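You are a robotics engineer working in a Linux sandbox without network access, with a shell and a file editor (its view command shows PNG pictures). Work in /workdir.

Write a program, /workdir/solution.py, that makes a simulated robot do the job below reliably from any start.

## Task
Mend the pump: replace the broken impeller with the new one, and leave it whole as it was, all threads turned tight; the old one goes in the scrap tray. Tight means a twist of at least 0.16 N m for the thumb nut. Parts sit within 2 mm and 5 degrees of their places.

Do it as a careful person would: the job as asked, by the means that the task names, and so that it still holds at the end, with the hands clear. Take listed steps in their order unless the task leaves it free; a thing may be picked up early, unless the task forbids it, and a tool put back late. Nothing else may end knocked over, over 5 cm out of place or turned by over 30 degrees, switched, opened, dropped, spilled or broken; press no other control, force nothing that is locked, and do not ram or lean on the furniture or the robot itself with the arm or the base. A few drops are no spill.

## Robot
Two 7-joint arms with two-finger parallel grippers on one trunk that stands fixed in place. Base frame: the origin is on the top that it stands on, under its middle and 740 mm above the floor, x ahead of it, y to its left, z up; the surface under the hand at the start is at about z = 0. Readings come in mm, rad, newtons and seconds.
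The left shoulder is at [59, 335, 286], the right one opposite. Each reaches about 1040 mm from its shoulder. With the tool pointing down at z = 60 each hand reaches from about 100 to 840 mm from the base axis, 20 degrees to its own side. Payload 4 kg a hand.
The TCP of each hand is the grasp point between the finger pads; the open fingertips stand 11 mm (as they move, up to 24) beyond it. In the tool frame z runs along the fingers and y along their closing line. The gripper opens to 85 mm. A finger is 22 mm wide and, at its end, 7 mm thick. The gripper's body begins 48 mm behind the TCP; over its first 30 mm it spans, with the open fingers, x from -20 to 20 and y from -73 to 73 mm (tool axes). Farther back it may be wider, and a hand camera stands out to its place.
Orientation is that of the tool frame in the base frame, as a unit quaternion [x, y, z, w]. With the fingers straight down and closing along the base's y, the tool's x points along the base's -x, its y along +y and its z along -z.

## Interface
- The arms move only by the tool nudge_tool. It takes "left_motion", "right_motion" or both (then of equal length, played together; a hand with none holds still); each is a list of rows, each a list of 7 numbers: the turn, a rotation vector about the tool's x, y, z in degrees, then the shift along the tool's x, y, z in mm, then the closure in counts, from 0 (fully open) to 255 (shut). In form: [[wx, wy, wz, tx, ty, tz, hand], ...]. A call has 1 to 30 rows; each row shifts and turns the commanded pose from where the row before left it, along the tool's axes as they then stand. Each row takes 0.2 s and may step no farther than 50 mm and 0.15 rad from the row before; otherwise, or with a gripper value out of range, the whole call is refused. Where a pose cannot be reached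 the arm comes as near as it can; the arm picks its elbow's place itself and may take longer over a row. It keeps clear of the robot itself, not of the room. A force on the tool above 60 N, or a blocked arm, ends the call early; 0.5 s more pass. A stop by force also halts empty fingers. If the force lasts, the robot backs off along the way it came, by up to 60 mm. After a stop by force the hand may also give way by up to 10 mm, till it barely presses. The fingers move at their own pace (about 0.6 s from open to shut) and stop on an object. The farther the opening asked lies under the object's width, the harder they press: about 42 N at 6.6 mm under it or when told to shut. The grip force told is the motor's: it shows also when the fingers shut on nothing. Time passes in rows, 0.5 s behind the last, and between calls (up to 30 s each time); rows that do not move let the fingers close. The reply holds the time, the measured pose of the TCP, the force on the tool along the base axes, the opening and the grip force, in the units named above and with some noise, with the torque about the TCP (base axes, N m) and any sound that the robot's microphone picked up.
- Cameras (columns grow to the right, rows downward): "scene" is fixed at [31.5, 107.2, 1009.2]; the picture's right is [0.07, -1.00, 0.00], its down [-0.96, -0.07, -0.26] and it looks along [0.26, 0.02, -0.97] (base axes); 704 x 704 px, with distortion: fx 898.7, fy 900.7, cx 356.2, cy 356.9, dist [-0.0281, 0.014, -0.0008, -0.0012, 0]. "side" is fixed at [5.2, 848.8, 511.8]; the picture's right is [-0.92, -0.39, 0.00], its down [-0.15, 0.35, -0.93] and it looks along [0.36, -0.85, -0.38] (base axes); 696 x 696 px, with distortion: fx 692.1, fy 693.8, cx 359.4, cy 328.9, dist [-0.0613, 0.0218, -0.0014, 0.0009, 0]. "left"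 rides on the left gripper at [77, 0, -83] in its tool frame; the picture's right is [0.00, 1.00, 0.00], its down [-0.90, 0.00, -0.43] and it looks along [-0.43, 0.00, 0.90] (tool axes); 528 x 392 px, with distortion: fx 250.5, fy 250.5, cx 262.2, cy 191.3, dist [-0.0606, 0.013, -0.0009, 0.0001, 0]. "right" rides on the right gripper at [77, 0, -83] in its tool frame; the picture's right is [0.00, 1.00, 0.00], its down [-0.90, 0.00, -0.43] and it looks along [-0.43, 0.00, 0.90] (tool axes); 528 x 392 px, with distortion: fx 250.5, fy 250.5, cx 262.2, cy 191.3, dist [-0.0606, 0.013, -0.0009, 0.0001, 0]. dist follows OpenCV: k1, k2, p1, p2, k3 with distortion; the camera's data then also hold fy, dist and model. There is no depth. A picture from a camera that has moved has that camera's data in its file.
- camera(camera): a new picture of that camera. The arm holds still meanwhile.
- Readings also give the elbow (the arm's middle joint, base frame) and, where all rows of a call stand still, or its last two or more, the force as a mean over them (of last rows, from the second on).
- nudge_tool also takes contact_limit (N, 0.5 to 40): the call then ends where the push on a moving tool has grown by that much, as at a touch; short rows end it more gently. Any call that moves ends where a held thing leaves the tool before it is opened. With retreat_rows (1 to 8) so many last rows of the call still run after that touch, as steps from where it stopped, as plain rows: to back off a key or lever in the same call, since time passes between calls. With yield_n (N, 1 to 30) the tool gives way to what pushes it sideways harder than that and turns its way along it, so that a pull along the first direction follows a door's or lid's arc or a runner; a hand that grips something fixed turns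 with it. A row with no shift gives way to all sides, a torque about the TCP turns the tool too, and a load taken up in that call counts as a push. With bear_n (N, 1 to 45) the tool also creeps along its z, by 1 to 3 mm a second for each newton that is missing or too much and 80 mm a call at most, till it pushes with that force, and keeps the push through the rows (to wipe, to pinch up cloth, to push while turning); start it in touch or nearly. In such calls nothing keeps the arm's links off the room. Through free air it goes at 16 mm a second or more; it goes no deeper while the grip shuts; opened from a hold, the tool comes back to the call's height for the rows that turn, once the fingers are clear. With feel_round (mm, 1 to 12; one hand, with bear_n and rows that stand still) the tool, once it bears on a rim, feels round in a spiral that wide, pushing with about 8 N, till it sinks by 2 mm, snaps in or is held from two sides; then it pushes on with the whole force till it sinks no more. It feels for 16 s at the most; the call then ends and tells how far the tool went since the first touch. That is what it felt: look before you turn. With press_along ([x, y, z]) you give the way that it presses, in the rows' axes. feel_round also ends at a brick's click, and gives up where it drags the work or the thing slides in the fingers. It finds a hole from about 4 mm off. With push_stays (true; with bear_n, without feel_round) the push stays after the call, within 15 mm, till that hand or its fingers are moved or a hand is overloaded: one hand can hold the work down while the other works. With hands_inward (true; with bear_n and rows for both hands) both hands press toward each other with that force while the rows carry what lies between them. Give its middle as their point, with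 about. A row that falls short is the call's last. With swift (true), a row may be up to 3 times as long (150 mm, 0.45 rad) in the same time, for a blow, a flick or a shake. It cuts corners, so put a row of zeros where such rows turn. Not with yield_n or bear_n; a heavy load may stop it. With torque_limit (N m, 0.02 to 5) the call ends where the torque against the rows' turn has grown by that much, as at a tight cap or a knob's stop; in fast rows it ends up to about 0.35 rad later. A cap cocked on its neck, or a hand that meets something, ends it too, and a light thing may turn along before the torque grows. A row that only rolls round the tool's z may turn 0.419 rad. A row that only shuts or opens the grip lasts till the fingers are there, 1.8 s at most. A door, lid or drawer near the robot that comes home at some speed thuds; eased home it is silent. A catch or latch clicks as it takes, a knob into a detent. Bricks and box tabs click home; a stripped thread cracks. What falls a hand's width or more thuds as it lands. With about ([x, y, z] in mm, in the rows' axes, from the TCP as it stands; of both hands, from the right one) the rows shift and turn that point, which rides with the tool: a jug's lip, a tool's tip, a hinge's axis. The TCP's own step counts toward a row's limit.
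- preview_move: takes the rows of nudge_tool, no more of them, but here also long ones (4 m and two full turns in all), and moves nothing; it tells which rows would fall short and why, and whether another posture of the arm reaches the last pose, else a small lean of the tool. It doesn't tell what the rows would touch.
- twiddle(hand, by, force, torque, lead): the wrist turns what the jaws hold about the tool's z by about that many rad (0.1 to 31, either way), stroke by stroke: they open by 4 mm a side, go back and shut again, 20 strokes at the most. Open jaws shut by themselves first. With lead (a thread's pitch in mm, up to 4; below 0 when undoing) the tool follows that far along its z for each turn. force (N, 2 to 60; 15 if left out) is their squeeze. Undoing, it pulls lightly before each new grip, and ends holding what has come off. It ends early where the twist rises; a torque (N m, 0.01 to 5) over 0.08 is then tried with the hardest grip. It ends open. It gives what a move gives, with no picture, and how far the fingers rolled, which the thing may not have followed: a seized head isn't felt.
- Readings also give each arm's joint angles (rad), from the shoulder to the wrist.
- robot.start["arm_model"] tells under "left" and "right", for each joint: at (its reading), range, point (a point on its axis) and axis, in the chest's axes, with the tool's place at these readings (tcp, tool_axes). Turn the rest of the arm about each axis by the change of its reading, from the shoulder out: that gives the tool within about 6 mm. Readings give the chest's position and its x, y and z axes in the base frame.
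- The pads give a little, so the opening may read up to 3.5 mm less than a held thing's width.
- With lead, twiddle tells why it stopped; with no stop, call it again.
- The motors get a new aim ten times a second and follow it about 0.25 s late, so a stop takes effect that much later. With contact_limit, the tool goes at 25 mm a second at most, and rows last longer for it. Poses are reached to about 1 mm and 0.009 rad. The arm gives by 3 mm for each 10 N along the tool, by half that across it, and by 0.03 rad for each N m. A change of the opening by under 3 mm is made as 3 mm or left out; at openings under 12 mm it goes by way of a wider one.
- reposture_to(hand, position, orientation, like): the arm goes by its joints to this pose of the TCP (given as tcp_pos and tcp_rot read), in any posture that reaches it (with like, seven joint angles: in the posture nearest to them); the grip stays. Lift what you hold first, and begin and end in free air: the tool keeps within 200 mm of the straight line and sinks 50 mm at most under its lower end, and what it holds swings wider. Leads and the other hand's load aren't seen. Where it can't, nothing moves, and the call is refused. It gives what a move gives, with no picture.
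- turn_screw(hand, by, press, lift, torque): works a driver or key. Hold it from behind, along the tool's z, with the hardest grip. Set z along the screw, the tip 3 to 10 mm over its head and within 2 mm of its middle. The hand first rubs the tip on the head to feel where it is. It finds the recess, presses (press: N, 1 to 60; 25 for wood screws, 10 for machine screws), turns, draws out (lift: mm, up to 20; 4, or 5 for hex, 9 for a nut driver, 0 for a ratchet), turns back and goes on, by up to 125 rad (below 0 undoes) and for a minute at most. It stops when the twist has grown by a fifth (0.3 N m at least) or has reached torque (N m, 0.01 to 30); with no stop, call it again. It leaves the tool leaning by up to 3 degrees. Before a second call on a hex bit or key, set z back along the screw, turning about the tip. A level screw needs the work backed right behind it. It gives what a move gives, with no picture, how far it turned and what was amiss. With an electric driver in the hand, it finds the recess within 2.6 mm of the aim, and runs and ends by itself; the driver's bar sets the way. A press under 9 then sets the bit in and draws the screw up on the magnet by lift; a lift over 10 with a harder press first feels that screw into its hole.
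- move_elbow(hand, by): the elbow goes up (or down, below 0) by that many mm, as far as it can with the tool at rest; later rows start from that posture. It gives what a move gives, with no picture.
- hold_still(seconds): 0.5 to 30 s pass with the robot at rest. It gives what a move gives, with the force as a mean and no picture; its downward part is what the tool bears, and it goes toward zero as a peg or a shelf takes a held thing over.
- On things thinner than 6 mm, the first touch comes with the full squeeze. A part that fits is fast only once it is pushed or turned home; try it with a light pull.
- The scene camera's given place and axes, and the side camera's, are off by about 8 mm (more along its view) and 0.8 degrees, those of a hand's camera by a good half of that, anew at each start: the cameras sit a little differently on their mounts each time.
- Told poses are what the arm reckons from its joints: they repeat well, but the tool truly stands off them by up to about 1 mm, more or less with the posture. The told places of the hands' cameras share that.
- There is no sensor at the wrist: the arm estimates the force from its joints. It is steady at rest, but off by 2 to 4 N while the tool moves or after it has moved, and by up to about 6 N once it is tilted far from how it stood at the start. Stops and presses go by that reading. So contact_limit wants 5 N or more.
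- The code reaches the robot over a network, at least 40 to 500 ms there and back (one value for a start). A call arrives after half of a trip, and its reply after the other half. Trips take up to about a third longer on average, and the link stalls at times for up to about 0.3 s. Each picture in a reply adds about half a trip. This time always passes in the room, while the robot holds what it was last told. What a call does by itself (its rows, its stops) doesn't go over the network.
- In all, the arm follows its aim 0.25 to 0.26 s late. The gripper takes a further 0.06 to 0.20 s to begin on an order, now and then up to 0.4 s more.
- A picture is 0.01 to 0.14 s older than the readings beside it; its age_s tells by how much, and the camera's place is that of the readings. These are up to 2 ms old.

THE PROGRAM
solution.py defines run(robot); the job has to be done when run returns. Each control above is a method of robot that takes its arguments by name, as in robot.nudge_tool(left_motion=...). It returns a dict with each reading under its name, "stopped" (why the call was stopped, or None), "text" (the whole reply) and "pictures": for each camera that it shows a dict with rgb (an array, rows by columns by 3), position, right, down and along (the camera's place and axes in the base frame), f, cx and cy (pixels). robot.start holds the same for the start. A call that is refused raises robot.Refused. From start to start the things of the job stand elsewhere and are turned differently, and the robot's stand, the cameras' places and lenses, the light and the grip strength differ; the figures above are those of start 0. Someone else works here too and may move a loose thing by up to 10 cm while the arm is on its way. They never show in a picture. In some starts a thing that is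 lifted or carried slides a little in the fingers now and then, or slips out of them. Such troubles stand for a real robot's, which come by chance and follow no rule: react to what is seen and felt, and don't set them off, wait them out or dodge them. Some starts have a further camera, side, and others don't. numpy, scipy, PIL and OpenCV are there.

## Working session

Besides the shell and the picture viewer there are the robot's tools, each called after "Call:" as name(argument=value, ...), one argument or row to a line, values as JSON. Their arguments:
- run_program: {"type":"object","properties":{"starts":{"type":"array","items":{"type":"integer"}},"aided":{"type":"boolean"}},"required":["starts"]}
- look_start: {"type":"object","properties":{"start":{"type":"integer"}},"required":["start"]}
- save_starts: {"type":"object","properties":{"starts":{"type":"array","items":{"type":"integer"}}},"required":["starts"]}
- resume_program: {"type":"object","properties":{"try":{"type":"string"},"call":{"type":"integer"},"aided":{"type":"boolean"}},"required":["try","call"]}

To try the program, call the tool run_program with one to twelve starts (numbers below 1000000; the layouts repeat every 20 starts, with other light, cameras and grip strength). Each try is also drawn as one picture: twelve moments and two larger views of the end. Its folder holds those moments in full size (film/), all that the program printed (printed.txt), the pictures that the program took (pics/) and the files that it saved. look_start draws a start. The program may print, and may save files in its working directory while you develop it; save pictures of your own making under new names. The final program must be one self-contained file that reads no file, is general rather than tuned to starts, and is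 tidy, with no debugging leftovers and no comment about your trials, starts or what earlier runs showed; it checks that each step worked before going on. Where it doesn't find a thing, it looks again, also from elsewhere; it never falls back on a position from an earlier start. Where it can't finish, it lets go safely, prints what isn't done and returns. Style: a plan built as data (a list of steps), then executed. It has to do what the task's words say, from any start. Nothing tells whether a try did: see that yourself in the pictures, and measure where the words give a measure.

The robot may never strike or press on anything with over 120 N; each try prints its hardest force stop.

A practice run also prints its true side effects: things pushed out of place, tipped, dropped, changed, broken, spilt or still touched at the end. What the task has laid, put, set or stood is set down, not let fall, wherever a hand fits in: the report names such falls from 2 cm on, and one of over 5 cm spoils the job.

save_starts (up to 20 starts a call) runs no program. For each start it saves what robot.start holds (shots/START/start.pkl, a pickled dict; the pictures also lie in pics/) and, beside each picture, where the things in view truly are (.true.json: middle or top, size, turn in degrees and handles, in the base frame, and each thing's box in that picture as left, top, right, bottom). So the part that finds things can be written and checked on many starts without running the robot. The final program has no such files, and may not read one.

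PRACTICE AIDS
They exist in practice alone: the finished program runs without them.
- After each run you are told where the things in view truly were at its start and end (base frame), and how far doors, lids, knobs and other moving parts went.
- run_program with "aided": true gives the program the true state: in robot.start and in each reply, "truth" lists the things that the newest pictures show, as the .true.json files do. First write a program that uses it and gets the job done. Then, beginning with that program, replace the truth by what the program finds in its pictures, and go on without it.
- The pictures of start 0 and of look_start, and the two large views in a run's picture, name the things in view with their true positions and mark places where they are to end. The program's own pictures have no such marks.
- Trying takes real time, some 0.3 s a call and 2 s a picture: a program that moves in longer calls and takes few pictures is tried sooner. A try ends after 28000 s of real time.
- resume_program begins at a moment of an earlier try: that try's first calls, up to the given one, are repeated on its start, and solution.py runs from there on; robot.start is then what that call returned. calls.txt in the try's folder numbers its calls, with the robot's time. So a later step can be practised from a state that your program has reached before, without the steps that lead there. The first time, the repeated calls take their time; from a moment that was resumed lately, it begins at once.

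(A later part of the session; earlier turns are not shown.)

Call:
run_program(
  starts=[101,102,104,105,106,108,109,110,111,112,113,114],
  aided=true,
)

```text
start 101: the program ran to its end; ended at 1627 s after 762 calls; force stops 0; side effects: none; picture: runs/021_start101/film.png
truly, at the start (base frame, mm): pump motor middle [321.0, -49.0, 61.0], turned -98.0 degrees; new impeller middle [123.0, -39.0, 8.0], turned 101.0 degrees; coin trap middle [320.0, -49.0, 86.0], turned -98.0 degrees; pump housing middle [318.0, -65.0, 97.0], turned -98.0 degrees; clamp ring middle [322.0, -38.0, 116.0], turned -98.0 degrees; lock cap middle [321.0, -49.0, 94.0], turned -98.0 degrees; thumb nut middle [361.0, -81.0, 123.0], turned -98.0 degrees; thumb nut middle [328.0, 1.0, 123.0], turned -98.0 degrees; thumb nut middle [273.0, -68.0, 123.0], turned -98.0 degrees; broken impeller middle [320.0, -49.0, 79.0], turned -98.0 degrees; scrap tray top [112.0, 148.0, 4.0], turned -101.0 degrees; pump leaflet middle [589.0, 240.0, 133.0], turned -90.0 degrees; crown middle [415.0, 290.0, 9.0], turned -90.0 degrees; wheel stand middle [531.0, -310.0, 50.0], turned 0.0 degrees; wheel disc middle [290.0, -295.0, 16.0], turned 14.0 degrees; small tier middle [310.0, 295.0, 12.0], turned -90.0 degrees
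truly, at the end (base frame, mm): pump motor middle [321.0, -48.0, 61.0], turned -99.0 degrees; new impeller middle [321.0, -48.0, 79.0], turned 141.0 degrees; coin trap middle [321.0, -49.0, 86.0], turned -99.0 degrees; pump housing middle [318.0, -65.0, 96.0], turned -99.0 degrees; clamp ring middle [323.0, -37.0, 116.0], turned -99.0 degrees; lock cap middle [321.0, -48.0, 94.0], turned -85.0 degrees; thumb nut middle [361.0, -80.0, 123.0], turned 45.0 degrees; thumb nut middle [329.0, 2.0, 123.0], turned 63.0 degrees; thumb nut middle [274.0, -67.0, 123.0], turned 72.0 degrees; broken impeller middle [111.0, 148.0, 12.0], turned -76.0 degrees; scrap tray top [112.0, 148.0, 4.0], turned -101.0 degrees; scrap tray middle [112.0, 148.0, 11.0], turned -101.0 degrees; medium tier middle [253.0, 420.0, 13.0], turned -90.0 degrees; wheel disc middle [290.0, -295.0, 16.0], turned 14.0 degrees; large tier middle [400.0, 410.0, 13.0], turned -90.0 degrees; fountain base middle [338.0, 590.0, 40.0], turned -90.0 degrees
The pump is mended.
robot 1627 s, real 1347 s, cpu 23, calls 762, pictures 131

start 102: the program ran to its end; ended at 1842 s after 783 calls; force stops 0; side effects: none; picture: runs/021_start102/film.png
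truly, at the start (base frame, mm): pump motor middle [330.0, 22.0, 61.0], turned -101.0 degrees; new impeller middle [136.0, -58.0, 8.0], turned 5.0 degrees; coin trap middle [330.0, 22.0, 86.0], turned -101.0 degrees; pump housing middle [327.0, 6.0, 97.0], turned -101.0 degrees; clamp ring middle [332.0, 34.0, 116.0], turned -101.0 degrees; lock cap middle [330.0, 22.0, 94.0], turned -101.0 degrees; thumb nut middle [369.0, -11.0, 123.0], turned -101.0 degrees; thumb nut middle [340.0, 73.0, 123.0], turned -101.0 degrees; thumb nut middle [282.0, 6.0, 123.0], turned -101.0 degrees; broken impeller middle [330.0, 22.0, 79.0], turned -101.0 degrees; scrap tray top [155.0, 62.0, 4.0], turned 11.0 degrees; pump leaflet middle [589.0, 240.0, 133.0], turned -90.0 degrees; crown middle [415.0, 290.0, 9.0], turned -90.0 degrees; wheel stand middle [531.0, -310.0, 50.0], turned 0.0 degrees; prize wheel leaflet middle [675.0, -87.0, 133.0], turned 0.0 degrees; wheel disc middle [290.0, -295.0, 16.0], turned 14.0 degrees
truly, at the end (base frame, mm): pump motor middle [331.0, 23.0, 61.0], turned -101.0 degrees; new impeller middle [331.0, 23.0, 79.0], turned 79.0 degrees; coin trap middle [332.0, 23.0, 86.0], turned -101.0 degrees; pump housing middle [328.0, 7.0, 96.0], turned -101.0 degrees; clamp ring middle [334.0, 35.0, 116.0], turned -101.0 degrees; lock cap middle [331.0, 23.0, 94.0], turned -132.0 degrees; thumb nut middle [369.0, -11.0, 123.0], turned 57.0 degrees; thumb nut middle [341.0, 73.0, 123.0], turned 68.0 degrees; thumb nut middle [283.0, 7.0, 123.0], turned 72.0 degrees; broken impeller middle [156.0, 63.0, 12.0], turned -136.0 degrees; scrap tray top [156.0, 62.0, 4.0], turned 11.0 degrees; scrap tray middle [156.0, 62.0, 11.0], turned 11.0 degrees;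 medium tier middle [253.0, 420.0, 13.0], turned -90.0 degrees; wheel disc middle [290.0, -295.0, 16.0], turned 14.0 degrees; fountain base middle [338.0, 590.0, 40.0], turned -90.0 degrees; large tier middle [400.0, 410.0, 13.0], turned -90.0 degrees
The pump is mended.
robot 1842 s, real 1348 s, cpu 26, calls 783, pictures 140

start 104: the program ran to its end; ended at 1584 s after 763 calls; force stops 0; side effects: none; picture: runs/021_start104/film.png
truly, at the start (base frame, mm): pump motor middle [202.0, -82.0, 61.0], turned -121.0 degrees; new impeller middle [361.0, -227.0, 8.0], turned -19.0 degrees; pump housing middle [193.0, -96.0, 97.0], turned -121.0 degrees; clamp ring middle [208.0, -72.0, 116.0], turned -121.0 degrees; lock cap middle [202.0, -82.0, 94.0], turned -121.0 degrees; thumb nut middle [226.0, -127.0, 123.0], turned -121.0 degrees; thumb nut middle [228.0, -39.0, 123.0], turned -121.0 degrees; thumb nut middle [151.0, -81.0, 123.0], turned -121.0 degrees; broken impeller middle [202.0, -82.0, 79.0], turned -121.0 degrees; scrap tray top [191.0, 122.0, 4.0], turned -85.0 degrees; wheel stand middle [531.0, -410.0, 50.0], turned 0.0 degrees; pointer post middle [450.0, -530.0, 30.0], turned 0.0 degrees; pump leaflet middle [589.0, 140.0, 133.0], turned -90.0 degrees; pointer nut middle [580.0, -530.0, 10.0], turned 0.0 degrees; wheel disc middle [290.0, -395.0, 16.0], turned 14.0 degrees; prize wheel leaflet middle [675.0, -187.0, 133.0], turned 0.0 degrees
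truly, at the end (base frame, mm): pump motor middle [201.0, -83.0, 61.0], turned -121.0 degrees; new impeller middle [201.0, -83.0, 79.0], turned -1.0 degrees; coin trap middle [201.0, -83.0, 86.0], turned -121.0 degrees; pump housing middle [194.0, -98.0, 96.0], turned -116.0 degrees; clamp ring middle [207.0, -73.0, 116.0], turned -121.0 degrees; lock cap middle [201.0, -83.0, 94.0], turned -121.0 degrees; thumb nut middle [226.0, -128.0, 123.0], turned 17.0 degrees; thumb nut middle [228.0, -39.0, 123.0], turned 84.0 degrees; thumb nut middle [150.0, -82.0, 123.0], turned 59.0 degrees; broken impeller middle [190.0, 121.0, 12.0], turned -90.0 degrees; scrap tray top [191.0, 122.0, 4.0], turned -85.0 degrees; scrap tray middle [191.0, 122.0, 11.0], turned -85.0 degrees; small tier middle [310.0, 195.0, 12.0], turned -90.0 degrees; fountain base middle [338.0, 490.0, 40.0], turned -90.0 degrees; switch knob middle [220.0, 215.0, 9.0], turned -20.0 degrees; auger middle [230.0, 640.0, 79.0], turned -70.0 degrees
The pump is mended.
robot 1584 s, real 1226 s, cpu 26, calls 763, pictures 137

start 105: the program ran to its end; ended at 1771 s after 762 calls; force stops 0; side effects: none; picture: runs/021_start105/film.png
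truly, at the start (base frame, mm): pump motor middle [205.0, -52.0, 61.0], turned -125.0 degrees; new impeller middle [364.0, 153.0, 8.0], turned 129.0 degrees; pump housing middle [195.0, -66.0, 97.0], turned -125.0 degrees; clamp ring middle [211.0, -43.0, 116.0], turned -125.0 degrees; lock cap middle [205.0, -52.0, 94.0], turned -125.0 degrees; thumb nut middle [226.0, -99.0, 123.0], turned -125.0 degrees; thumb nut middle [234.0, -11.0, 123.0], turned -125.0 degrees; thumb nut middle [154.0, -47.0, 123.0], turned -125.0 degrees; broken impeller middle [205.0, -52.0, 79.0], turned -125.0 degrees; scrap tray top [242.0, 147.0, 4.0], turned -17.0 degrees; pump leaflet middle [589.0, 240.0, 133.0], turned -90.0 degrees; pointer post middle [450.0, -430.0, 30.0], turned 0.0 degrees; wheel stand middle [531.0, -310.0, 50.0], turned 0.0 degrees; wheel disc middle [290.0, -295.0, 16.0], turned 14.0 degrees; pointer nut middle [580.0, -430.0, 10.0], turned 0.0 degrees; pointer middle [325.0, -430.0, 5.0], turned 6.0 degrees
truly, at the end (base frame, mm): pump motor middle [207.0, -54.0, 61.0], turned -126.0 degrees; new impeller middle [207.0, -54.0, 79.0], turned 114.0 degrees; pump housing middle [198.0, -68.0, 96.0], turned -125.0 degrees; clamp ring middle [214.0, -45.0, 116.0], turned -125.0 degrees; lock cap middle [207.0, -54.0, 94.0], turned -126.0 degrees; thumb nut middle [228.0, -101.0, 123.0], turned 126.0 degrees; thumb nut middle [237.0, -13.0, 123.0], turned 44.0 degrees; thumb nut middle [156.0, -49.0, 123.0], turned 60.0 degrees; broken impeller middle [242.0, 148.0, 12.0], turned -105.0 degrees; scrap tray top [242.0, 148.0, 4.0], turned -17.0 degrees; scrap tray middle [242.0, 148.0, 11.0], turned -17.0 degrees; medium tier middle [253.0, 420.0, 13.0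], turned -90.0 degrees; wheel disc middle [290.0, -295.0, 16.0], turned 14.0 degrees; fountain base middle [338.0, 590.0, 40.0], turned -90.0 degrees; large tier middle [400.0, 410.0, 13.0], turned -90.0 degrees; switch knob middle [220.0, 315.0, 9.0], turned -20.0 degrees
The pump is mended.
robot 1771 s, real 1306 s, cpu 25, calls 762, pictures 138

start 106: the program ran to its end; ended at 1601 s after 768 calls; force stops 0; side effects: none; picture: runs/021_start106/film.png
truly, at the start (base frame, mm): pump motor middle [171.0, -6.0, 61.0], turned -120.0 degrees; new impeller middle [312.0, -222.0, 8.0], turned 69.0 degrees; pump housing middle [162.0, -20.0, 97.0], turned -120.0 degrees; clamp ring middle [176.0, 4.0, 116.0], turned -120.0 degrees; lock cap middle [171.0, -6.0, 94.0], turned -120.0 degrees; thumb nut middle [196.0, -50.0, 123.0], turned -120.0 degrees; thumb nut middle [196.0, 38.0, 123.0], turned -120.0 degrees; thumb nut middle [120.0, -6.0, 123.0], turned -120.0 degrees; broken impeller middle [171.0, -6.0, 79.0], turned -120.0 degrees; scrap tray top [351.0, 55.0, 4.0], turned 81.0 degrees; pump leaflet middle [589.0, 140.0, 133.0], turned -90.0 degrees; crown middle [415.0, 190.0, 9.0], turned -90.0 degrees; small tier middle [310.0, 195.0, 12.0], turned -90.0 degrees; large tier middle [400.0, 310.0, 13.0], turned -90.0 degrees; scrap tray middle [351.0, 55.0, 11.0], turned 81.0 degrees; switch knob middle [220.0, 215.0, 9.0], turned -20.0 degrees
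truly, at the end (base frame, mm): pump motor middle [171.0, -6.0, 61.0], turned -119.0 degrees; new impeller middle [171.0, -6.0, 79.0], turned 120.0 degrees; pump housing middle [162.0, -19.0, 96.0], turned -123.0 degrees; clamp ring middle [177.0, 5.0, 116.0], turned -119.0 degrees; lock cap middle [171.0, -6.0, 94.0], turned -104.0 degrees; thumb nut middle [197.0, -49.0, 123.0], turned 38.0 degrees; thumb nut middle [196.0, 39.0, 123.0], turned 61.0 degrees; thumb nut middle [120.0, -7.0, 123.0], turned 45.0 degrees; broken impeller middle [352.0, 56.0, 12.0], turned -120.0 degrees; scrap tray top [351.0, 55.0, 4.0], turned 81.0 degrees; scrap tray middle [351.0, 55.0, 11.0], turned 81.0 degrees; small tier middle [310.0, 195.0, 12.0], turned -90.0 degrees; fountain base middle [338.0, 490.0, 40.0], turned -90.0 degrees; switch knob middle [220.0, 215.0, 9.0], turned -20.0 degrees; crown middle [415.0, 190.0, 9.0], turned -90.0 degrees; medium tier middle [253.0, 320.0, 13.0], turned -90.0 degrees
The pump is mended.
robot 1601 s, real 1219 s, cpu 25, calls 768, pictures 137

start 108: the program ran to its end; ended at 1735 s after 743 calls; force stops 0; side effects: none; picture: runs/021_start108/film.png
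truly, at the start (base frame, mm): pump motor middle [227.0, -105.0, 61.0], turned -99.0 degrees; new impeller middle [385.0, -158.0, 8.0], turned -17.0 degrees; pump housing middle [224.0, -122.0, 97.0], turned -99.0 degrees; clamp ring middle [228.0, -94.0, 116.0], turned -99.0 degrees; lock cap middle [227.0, -105.0, 94.0], turned -99.0 degrees; thumb nut middle [266.0, -137.0, 123.0], turned -99.0 degrees; thumb nut middle [235.0, -55.0, 123.0], turned -99.0 degrees; thumb nut middle [179.0, -124.0, 123.0], turned -99.0 degrees; broken impeller middle [227.0, -105.0, 79.0], turned -99.0 degrees; scrap tray top [268.0, 78.0, 4.0], turned -96.0 degrees; wheel disc middle [290.0, -395.0, 16.0], turned 14.0 degrees; pointer post middle [450.0, -530.0, 30.0], turned 0.0 degrees; wheel stand middle [531.0, -410.0, 50.0], turned 0.0 degrees; pointer middle [325.0, -530.0, 5.0], turned 6.0 degrees; pump leaflet middle [589.0, 140.0, 133.0], turned -90.0 degrees; peg block middle [325.0, -597.0, 11.0], turned 0.0 degrees
truly, at the end (base frame, mm): pump motor middle [224.0, -105.0, 61.0], turned -100.0 degrees; new impeller middle [224.0, -105.0, 79.0], turned -40.0 degrees; pump housing middle [221.0, -121.0, 96.0], turned -100.0 degrees; clamp ring middle [226.0, -94.0, 116.0], turned -100.0 degrees; lock cap middle [224.0, -105.0, 94.0], turned -115.0 degrees; thumb nut middle [264.0, -137.0, 123.0], turned 44.0 degrees; thumb nut middle [233.0, -55.0, 123.0], turned 82.0 degrees; thumb nut middle [177.0, -123.0, 123.0], turned 71.0 degrees; broken impeller middle [267.0, 79.0, 12.0], turned -105.0 degrees; scrap tray top [268.0, 78.0, 4.0], turned -96.0 degrees; scrap tray middle [268.0, 78.0, 11.0], turned -96.0 degrees; small tier middle [310.0, 195.0, 12.0],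 turned -90.0 degrees; fountain base middle [338.0, 490.0, 40.0], turned -90.0 degrees; auger middle [230.0, 640.0, 79.0], turned -70.0 degrees; switch knob middle [220.0, 215.0, 9.0], turned -20.0 degrees; crown middle [415.0, 190.0, 9.0], turned -90.0 degrees
The pump is mended.
robot 1735 s, real 1257 s, cpu 24, calls 743, pictures 133

start 109: the program ran to its end; ended at 1733 s after 740 calls; force stops 0; side effects: none; picture: runs/021_start109/film.png
truly, at the start (base frame, mm): pump motor middle [245.0, 5.0, 61.0], turned -93.0 degrees; new impeller middle [281.0, -181.0, 8.0], turned -164.0 degrees; coin trap middle [245.0, 5.0, 86.0], turned -93.0 degrees; pump housing middle [244.0, -11.0, 97.0], turned -93.0 degrees; clamp ring middle [246.0, 17.0, 116.0], turned -93.0 degrees; lock cap middle [245.0, 5.0, 94.0], turned -93.0 degrees; thumb nut middle [287.0, -23.0, 123.0], turned -93.0 degrees; thumb nut middle [248.0, 56.0, 123.0], turned -93.0 degrees; thumb nut middle [199.0, -18.0, 123.0], turned -93.0 degrees; broken impeller middle [245.0, 5.0, 79.0], turned -93.0 degrees; scrap tray top [182.0, 157.0, 4.0], turned -96.0 degrees; pump leaflet middle [589.0, 190.0, 133.0], turned -90.0 degrees; crown middle [415.0, 240.0, 9.0], turned -90.0 degrees; small tier middle [310.0, 245.0, 12.0], turned -90.0 degrees; large tier middle [400.0, 360.0, 13.0], turned -90.0 degrees; switch knob middle [220.0, 265.0, 9.0], turned -20.0 degrees
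truly, at the end (base frame, mm): pump motor middle [243.0, 6.0, 61.0], turned -93.0 degrees; new impeller middle [243.0, 5.0, 79.0], turned -153.0 degrees; coin trap middle [243.0, 6.0, 86.0], turned -92.0 degrees; pump housing middle [242.0, -11.0, 96.0], turned -93.0 degrees; clamp ring middle [243.0, 17.0, 116.0], turned -93.0 degrees; lock cap middle [243.0, 6.0, 94.0], turned -93.0 degrees; thumb nut middle [286.0, -22.0, 123.0], turned 57.0 degrees; thumb nut middle [246.0, 57.0, 123.0], turned 72.0 degrees; thumb nut middle [198.0, -17.0, 123.0], turned 77.0 degrees; broken impeller middle [182.0, 158.0, 12.0], turned -90.0 degrees; scrap tray top [182.0, 157.0, 4.0], turned -96.0 degrees; scrap tray middle [182.0, 157.0, 11.0], turned -96.0 degrees; fountain base middle [338.0, 540.0, 40.0], turned -90.0 degrees; medium tier middle [253.0, 370.0, 13.0], turned -90.0 degrees; small tier middle [310.0, 245.0, 12.0], turned -90.0 degrees; large tier middle [400.0, 360.0, 13.0], turned -90.0 degrees
The pump is mended.
robot 1733 s, real 1303 s, cpu 24, calls 740, pictures 131

start 110: the program ran to its end; ended at 1603 s after 760 calls; force stops 0; side effects: none; picture: runs/021_start110/film.png
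truly, at the start (base frame, mm): pump motor middle [282.0, -60.0, 61.0], turned -78.0 degrees; new impeller middle [142.0, -153.0, 8.0], turned 59.0 degrees; coin trap middle [282.0, -60.0, 86.0], turned -78.0 degrees; pump housing middle [285.0, -76.0, 97.0], turned -78.0 degrees; clamp ring middle [279.0, -49.0, 116.0], turned -78.0 degrees; lock cap middle [282.0, -60.0, 94.0], turned -78.0 degrees; thumb nut middle [330.0, -76.0, 123.0], turned -78.0 degrees; thumb nut middle [271.0, -10.0, 123.0], turned -78.0 degrees; thumb nut middle [244.0, -94.0, 123.0], turned -78.0 degrees; broken impeller middle [282.0, -60.0, 79.0], turned -78.0 degrees; scrap tray top [255.0, 100.0, 4.0], turned -90.0 degrees; pump leaflet middle [589.0, 140.0, 133.0], turned -90.0 degrees; crown middle [415.0, 190.0, 9.0], turned -90.0 degrees; small tier middle [310.0, 195.0, 12.0], turned -90.0 degrees; large tier middle [400.0, 310.0, 13.0], turned -90.0 degrees; scrap tray middle [255.0, 100.0, 11.0], turned -90.0 degrees
truly, at the end (base frame, mm): pump motor middle [283.0, -61.0, 61.0], turned -77.0 degrees; new impeller middle [283.0, -61.0, 79.0], turned 101.0 degrees; coin trap middle [283.0, -61.0, 86.0], turned -78.0 degrees; pump housing middle [287.0, -77.0, 96.0], turned -78.0 degrees; clamp ring middle [281.0, -50.0, 116.0], turned -78.0 degrees; lock cap middle [283.0, -61.0, 94.0], turned -78.0 degrees; thumb nut middle [332.0, -76.0, 123.0], turned 67.0 degrees; thumb nut middle [272.0, -11.0, 123.0], turned 107.0 degrees; thumb nut middle [245.0, -95.0, 123.0], turned 104.0 degrees; broken impeller middle [255.0, 100.0, 12.0], turned -105.0 degrees; scrap tray top [255.0, 100.0, 4.0], turned -90.0 degrees; scrap tray middle [255.0, 100.0, 11.0], turned -90.0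 degrees; small tier middle [310.0, 195.0, 12.0], turned -90.0 degrees; fountain base middle [338.0, 490.0, 40.0], turned -90.0 degrees; switch knob middle [220.0, 215.0, 9.0], turned -20.0 degrees; crown middle [415.0, 190.0, 9.0], turned -90.0 degrees
The pump is mended.
robot 1603 s, real 1243 s, cpu 25, calls 760, pictures 137

start 111: the program ran to its end; ended at 378 s after 264 calls; force stops 0; side effects: none; picture: runs/021_start111/film.png
truly, at the start (base frame, mm): pump motor middle [367.0, -189.0, 61.0], turned -90.0 degrees; new impeller middle [116.0, -210.0, 8.0], turned -139.0 degrees; coin trap middle [367.0, -189.0, 86.0], turned -90.0 degrees; pump housing middle [367.0, -206.0, 97.0], turned -90.0 degrees; clamp ring middle [367.0, -178.0, 116.0], turned -90.0 degrees; lock cap middle [367.0, -189.0, 94.0], turned -90.0 degrees; thumb nut middle [411.0, -215.0, 123.0], turned -90.0 degrees; thumb nut middle [367.0, -138.0, 123.0], turned -90.0 degrees; thumb nut middle [323.0, -215.0, 123.0], turned -90.0 degrees; broken impeller middle [367.0, -189.0, 79.0], turned -90.0 degrees; scrap tray top [146.0, -77.0, 4.0], turned -138.0 degrees; pump leaflet middle [589.0, 90.0, 133.0], turned -90.0 degrees; pointer post middle [450.0, -580.0, 30.0], turned 0.0 degrees; wheel stand middle [531.0, -460.0, 50.0], turned 0.0 degrees; wheel disc middle [290.0, -445.0, 16.0], turned 14.0 degrees; pointer middle [325.0, -580.0, 5.0], turned 6.0 degrees
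truly, at the end (base frame, mm): pump motor middle [386.0, -195.0, 61.0], turned -92.0 degrees; new impeller middle [116.0, -210.0, 8.0], turned -139.0 degrees; coin trap middle [386.0, -195.0, 86.0], turned -93.0 degrees; pump housing middle [385.0, -212.0, 97.0], turned -92.0 degrees; clamp ring middle [387.0, -184.0, 117.0], turned -92.0 degrees; lock cap middle [386.0, -195.0, 94.0], turned -92.0 degrees; thumb nut middle [429.0, -222.0, 129.0], turned -137.0 degrees; thumb nut middle [388.0, -144.0, 123.0], turned -92.0 degrees; thumb nut middle [341.0, -219.0, 123.0], turned -92.0 degrees; broken impeller middle [386.0, -195.0, 79.0], turned -93.0 degrees; scrap tray top [146.0, -77.0, 4.0], turned -138.0 degrees; prize wheel leaflet middle [673.0, -231.0, 133.0], turned -1.0 degrees; fountain base middle [338.0, 440.0, 40.0], turned -90.0 degrees; pump leaflet middle [589.0, 90.0, 133.0], turned -90.0 degrees; wheel disc middle [290.0, -445.0, 16.0], turned 14.0 degrees; scrap tray middle [146.0, -77.0, 11.0], turned -138.0 degrees
350 Could not unscrew thumb nut 1: the fingers have not got thumb nut 1
376 Could not unscrew thumb nut 1: the hand has no room to turn thumb nut 1
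377 Could not unscrew thumb nut 1: the hand has no room to turn thumb nut 1
378 Could not unscrew thumb nut 1: the hand has no room to turn thumb nut 1
Not done: unscrew thumb nut 1; unscrew thumb nut 2; unscrew thumb nut 3; take off the clamp ring; take off the housing; take off the coin trap; take off the lock cap; put the broken impeller in the scrap tray; put on the new impeller; put on the lock cap; put on the coin trap; put on the housing; put on the clamp ring; screw on thumb nut 3; screw on thumb nut 2; screw on thumb nut 1; tighten thumb nut 1; tighten thumb nut 2; tighten thumb nut 3; look the work over; take the hand away
robot 378 s, real 308 s, cpu 7, calls 264, pictures 13

start 112: the program ran to its end; ended at 1754 s after 866 calls; force stops 0; side effects: none; picture: runs/021_start112/film.png
truly, at the start (base frame, mm): pump motor middle [364.0, -69.0, 61.0], turned -91.0 degrees; new impeller middle [182.0, -3.0, 8.0], turned 6.0 degrees; coin trap middle [364.0, -69.0, 86.0], turned -91.0 degrees; pump housing middle [364.0, -85.0, 97.0], turned -91.0 degrees; clamp ring middle [364.0, -57.0, 116.0], turned -91.0 degrees; lock cap middle [364.0, -69.0, 94.0], turned -91.0 degrees; thumb nut middle [408.0, -95.0, 123.0], turned -91.0 degrees; thumb nut middle [364.0, -18.0, 123.0], turned -91.0 degrees; thumb nut middle [319.0, -94.0, 123.0], turned -91.0 degrees; broken impeller middle [364.0, -69.0, 79.0], turned -91.0 degrees; scrap tray top [193.0, 115.0, 4.0], turned -107.0 degrees; wheel stand middle [531.0, -410.0, 50.0], turned 0.0 degrees; prize wheel leaflet middle [675.0, -187.0, 133.0], turned 0.0 degrees; wheel disc middle [290.0, -395.0, 16.0], turned 14.0 degrees; pointer post middle [450.0, -530.0, 30.0], turned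 0.0 degrees; pump leaflet middle [589.0, 140.0, 133.0], turned -90.0 degrees
truly, at the end (base frame, mm): pump motor middle [366.0, -68.0, 61.0], turned -90.0 degrees; new impeller middle [366.0, -68.0, 79.0], turned -30.0 degrees; coin trap middle [366.0, -68.0, 86.0], turned -91.0 degrees; pump housing middle [366.0, -84.0, 96.0], turned -91.0 degrees; clamp ring middle [367.0, -56.0, 116.0], turned -91.0 degrees; lock cap middle [366.0, -68.0, 94.0], turned -90.0 degrees; thumb nut middle [410.0, -93.0, 123.0], turned 79.0 degrees; thumb nut middle [366.0, -17.0, 123.0], turned 86.0 degrees; thumb nut middle [322.0, -93.0, 123.0], turned 91.0 degrees; broken impeller middle [192.0, 115.0, 12.0], turned -90.0 degrees; scrap tray top [194.0, 115.0, 4.0], turned -107.0 degrees; scrap tray middle [194.0, 115.0, 11.0], turned -107.0 degrees; small tier middle [310.0, 195.0, 12.0], turned -90.0 degrees; fountain base middle [338.0, 490.0, 40.0], turned -90.0 degrees; switch knob middle [220.0, 215.0, 9.0], turned -20.0 degrees; crown middle [415.0, 190.0, 9.0], turned -90.0 degrees
The pump is mended.
robot 1754 s, real 1358 s, cpu 24, calls 866, pictures 131

start 113: the program ran to its end; ended at 1633 s after 768 calls; force stops 0; side effects: none; picture: runs/021_start113/film.png
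truly, at the start (base frame, mm): pump motor middle [355.0, 46.0, 61.0], turned -94.0 degrees; new impeller middle [389.0, -127.0, 8.0], turned 38.0 degrees; coin trap middle [355.0, 46.0, 86.0], turned -94.0 degrees; pump housing middle [354.0, 30.0, 97.0], turned -94.0 degrees; clamp ring middle [356.0, 58.0, 116.0], turned -94.0 degrees; lock cap middle [355.0, 46.0, 94.0], turned -94.0 degrees; thumb nut middle [397.0, 18.0, 123.0], turned -94.0 degrees; thumb nut middle [359.0, 97.0, 123.0], turned -94.0 degrees; thumb nut middle [309.0, 24.0, 123.0], turned -94.0 degrees; broken impeller middle [355.0, 46.0, 79.0], turned -94.0 degrees; scrap tray top [145.0, 36.0, 4.0], turned -109.0 degrees; pump leaflet middle [589.0, 140.0, 133.0], turned -90.0 degrees; large tier middle [400.0, 310.0, 13.0], turned -90.0 degrees; crown middle [415.0, 190.0, 9.0], turned -90.0 degrees; prize wheel leaflet middle [675.0, -187.0, 133.0], turned 0.0 degrees; fountain leaflet middle [589.0, 570.0, 133.0], turned -90.0 degrees
truly, at the end (base frame, mm): pump motor middle [356.0, 47.0, 61.0], turned -95.0 degrees; new impeller middle [356.0, 48.0, 79.0], turned -35.0 degrees; pump housing middle [355.0, 32.0, 96.0], turned -95.0 degrees; clamp ring middle [357.0, 59.0, 116.0], turned -95.0 degrees; lock cap middle [356.0, 47.0, 94.0], turned -104.0 degrees; thumb nut middle [398.0, 18.0, 123.0], turned 87.0 degrees; thumb nut middle [360.0, 98.0, 123.0], turned 86.0 degrees; thumb nut middle [310.0, 26.0, 123.0], turned 94.0 degrees; broken impeller middle [145.0, 36.0, 12.0], turned -150.0 degrees; scrap tray top [145.0, 36.0, 4.0], turned -109.0 degrees; scrap tray middle [145.0, 36.0, 11.0], turned -109.0 degrees; small tier middle [310.0, 195.0, 12.0], turned -90.0 degrees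; fountain base middle [338.0, 490.0, 40.0], turned -90.0 degrees; auger middle [230.0, 640.0, 79.0], turned -70.0 degrees; switch knob middle [220.0, 215.0, 9.0], turned -20.0 degrees; crown middle [415.0, 190.0, 9.0], turned -90.0 degrees
The pump is mended.
robot 1633 s, real 1267 s, cpu 23, calls 768, pictures 131

start 114: the program ran to its end; ended at 1618 s after 746 calls; force stops 0; side effects: none; picture: runs/021_start114/film.png
truly, at the start (base frame, mm): pump motor middle [187.0, -25.0, 61.0], turned -89.0 degrees; new impeller middle [388.0, -111.0, 8.0], turned 61.0 degrees; pump housing middle [187.0, -42.0, 97.0], turned -89.0 degrees; clamp ring middle [187.0, -14.0, 116.0], turned -89.0 degrees; lock cap middle [187.0, -25.0, 94.0], turned -89.0 degrees; thumb nut middle [232.0, -50.0, 123.0], turned -89.0 degrees; thumb nut middle [186.0, 25.0, 123.0], turned -89.0 degrees; thumb nut middle [143.0, -52.0, 123.0], turned -89.0 degrees; broken impeller middle [187.0, -25.0, 79.0], turned -89.0 degrees; scrap tray top [352.0, 125.0, 4.0], turned -61.0 degrees; pump leaflet middle [589.0, 190.0, 133.0], turned -90.0 degrees; wheel stand middle [531.0, -360.0, 50.0], turned 0.0 degrees; crown middle [415.0, 240.0, 9.0], turned -90.0 degrees; scrap tray middle [352.0, 125.0, 11.0], turned -61.0 degrees; prize wheel leaflet middle [675.0, -137.0, 133.0], turned 0.0 degrees; small tier middle [310.0, 245.0, 12.0], turned -90.0 degrees
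truly, at the end (base frame, mm): pump motor middle [185.0, -23.0, 61.0], turned -89.0 degrees; new impeller middle [185.0, -23.0, 79.0], turned 31.0 degrees; pump housing middle [185.0, -39.0, 96.0], turned -89.0 degrees; clamp ring middle [185.0, -12.0, 116.0], turned -89.0 degrees; lock cap middle [185.0, -23.0, 94.0], turned -75.0 degrees; thumb nut middle [230.0, -48.0, 123.0], turned 62.0 degrees; thumb nut middle [184.0, 28.0, 123.0], turned 91.0 degrees; thumb nut middle [142.0, -50.0, 123.0], turned 99.0 degrees; broken impeller middle [352.0, 125.0, 12.0], turned -121.0 degrees; scrap tray top [352.0, 125.0, 4.0], turned -61.0 degrees; scrap tray middle [352.0, 125.0, 11.0], turned -61.0 degrees; fountain base middle [338.0, 540.0, 40.0], turned -90.0 degrees; medium tier middle [253.0, 370.0, 13.0], turned -90.0 degrees; small tier middle [310.0, 245.0, 12.0], turned -90.0 degrees; large tier middle [400.0, 360.0, 13.0], turned -90.0 degrees; switch knob middle [220.0, 265.0, 9.0], turned -20.0 degrees
The pump is mended.
robot 1618 s, real 1237 s, cpu 24, calls 746, pictures 133
```

```bash
cd /workdir; ls; ls runs | tail -30; wc -l src/*; cat mk.sh
```

```text
cal016.pkl
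col.py
dev.py
dim.py
ds.py
e1.py
e10.py
e11.py
e12.py
e13.py
e14.py
e2.py
e3.py
e4.py
e5.py
e6.py
e7.py
e8.py
e9.py
ed.py
glob1.py
lay.py
lens0.npy
lib0.py
lib1.py
mk.sh
mont.py
pics
runs
s0.py
shots
solution.py
src
start0
t1.py
t2.py
t3.py
t4.py
t5.py
t6.py
t7.py
v
vis.py
016_start12
016_start18
016_start19
016_start2
016_start3
016_start4
016_start5
016_start6
016_start7
017_start0
017_start11
017_start6
018_start0
019_start0
019_start11
019_start3
019_start7
020_start3
021_start101
021_start102
021_start104
021_start105
021_start106
021_start108
021_start109
021_start110
021_start111
021_start112
021_start113
021_start114
   84 src/a_head.py
   60 src/b_shapes.py
  123 src/c_view.py
  181 src/d_fit.py
  126 src/e_arm.py
   72 src/f_room.py
  250 src/g_job.py
  354 src/h_hands.py
   43 src/i_plan.py
 1293 total
#!/bin/bash
# mk.sh [dev] [extra line]
cd /workdir; cat src/[a-i]_*.py > solution.py
if [ "$1" = dev ]; then cat dev.py >> solution.py; [ -n "$2" ] && echo "$2" >> solution.py; fi
python -c "import ast;ast.parse(open('/workdir/solution.py').read())" && wc -l solution.py
```

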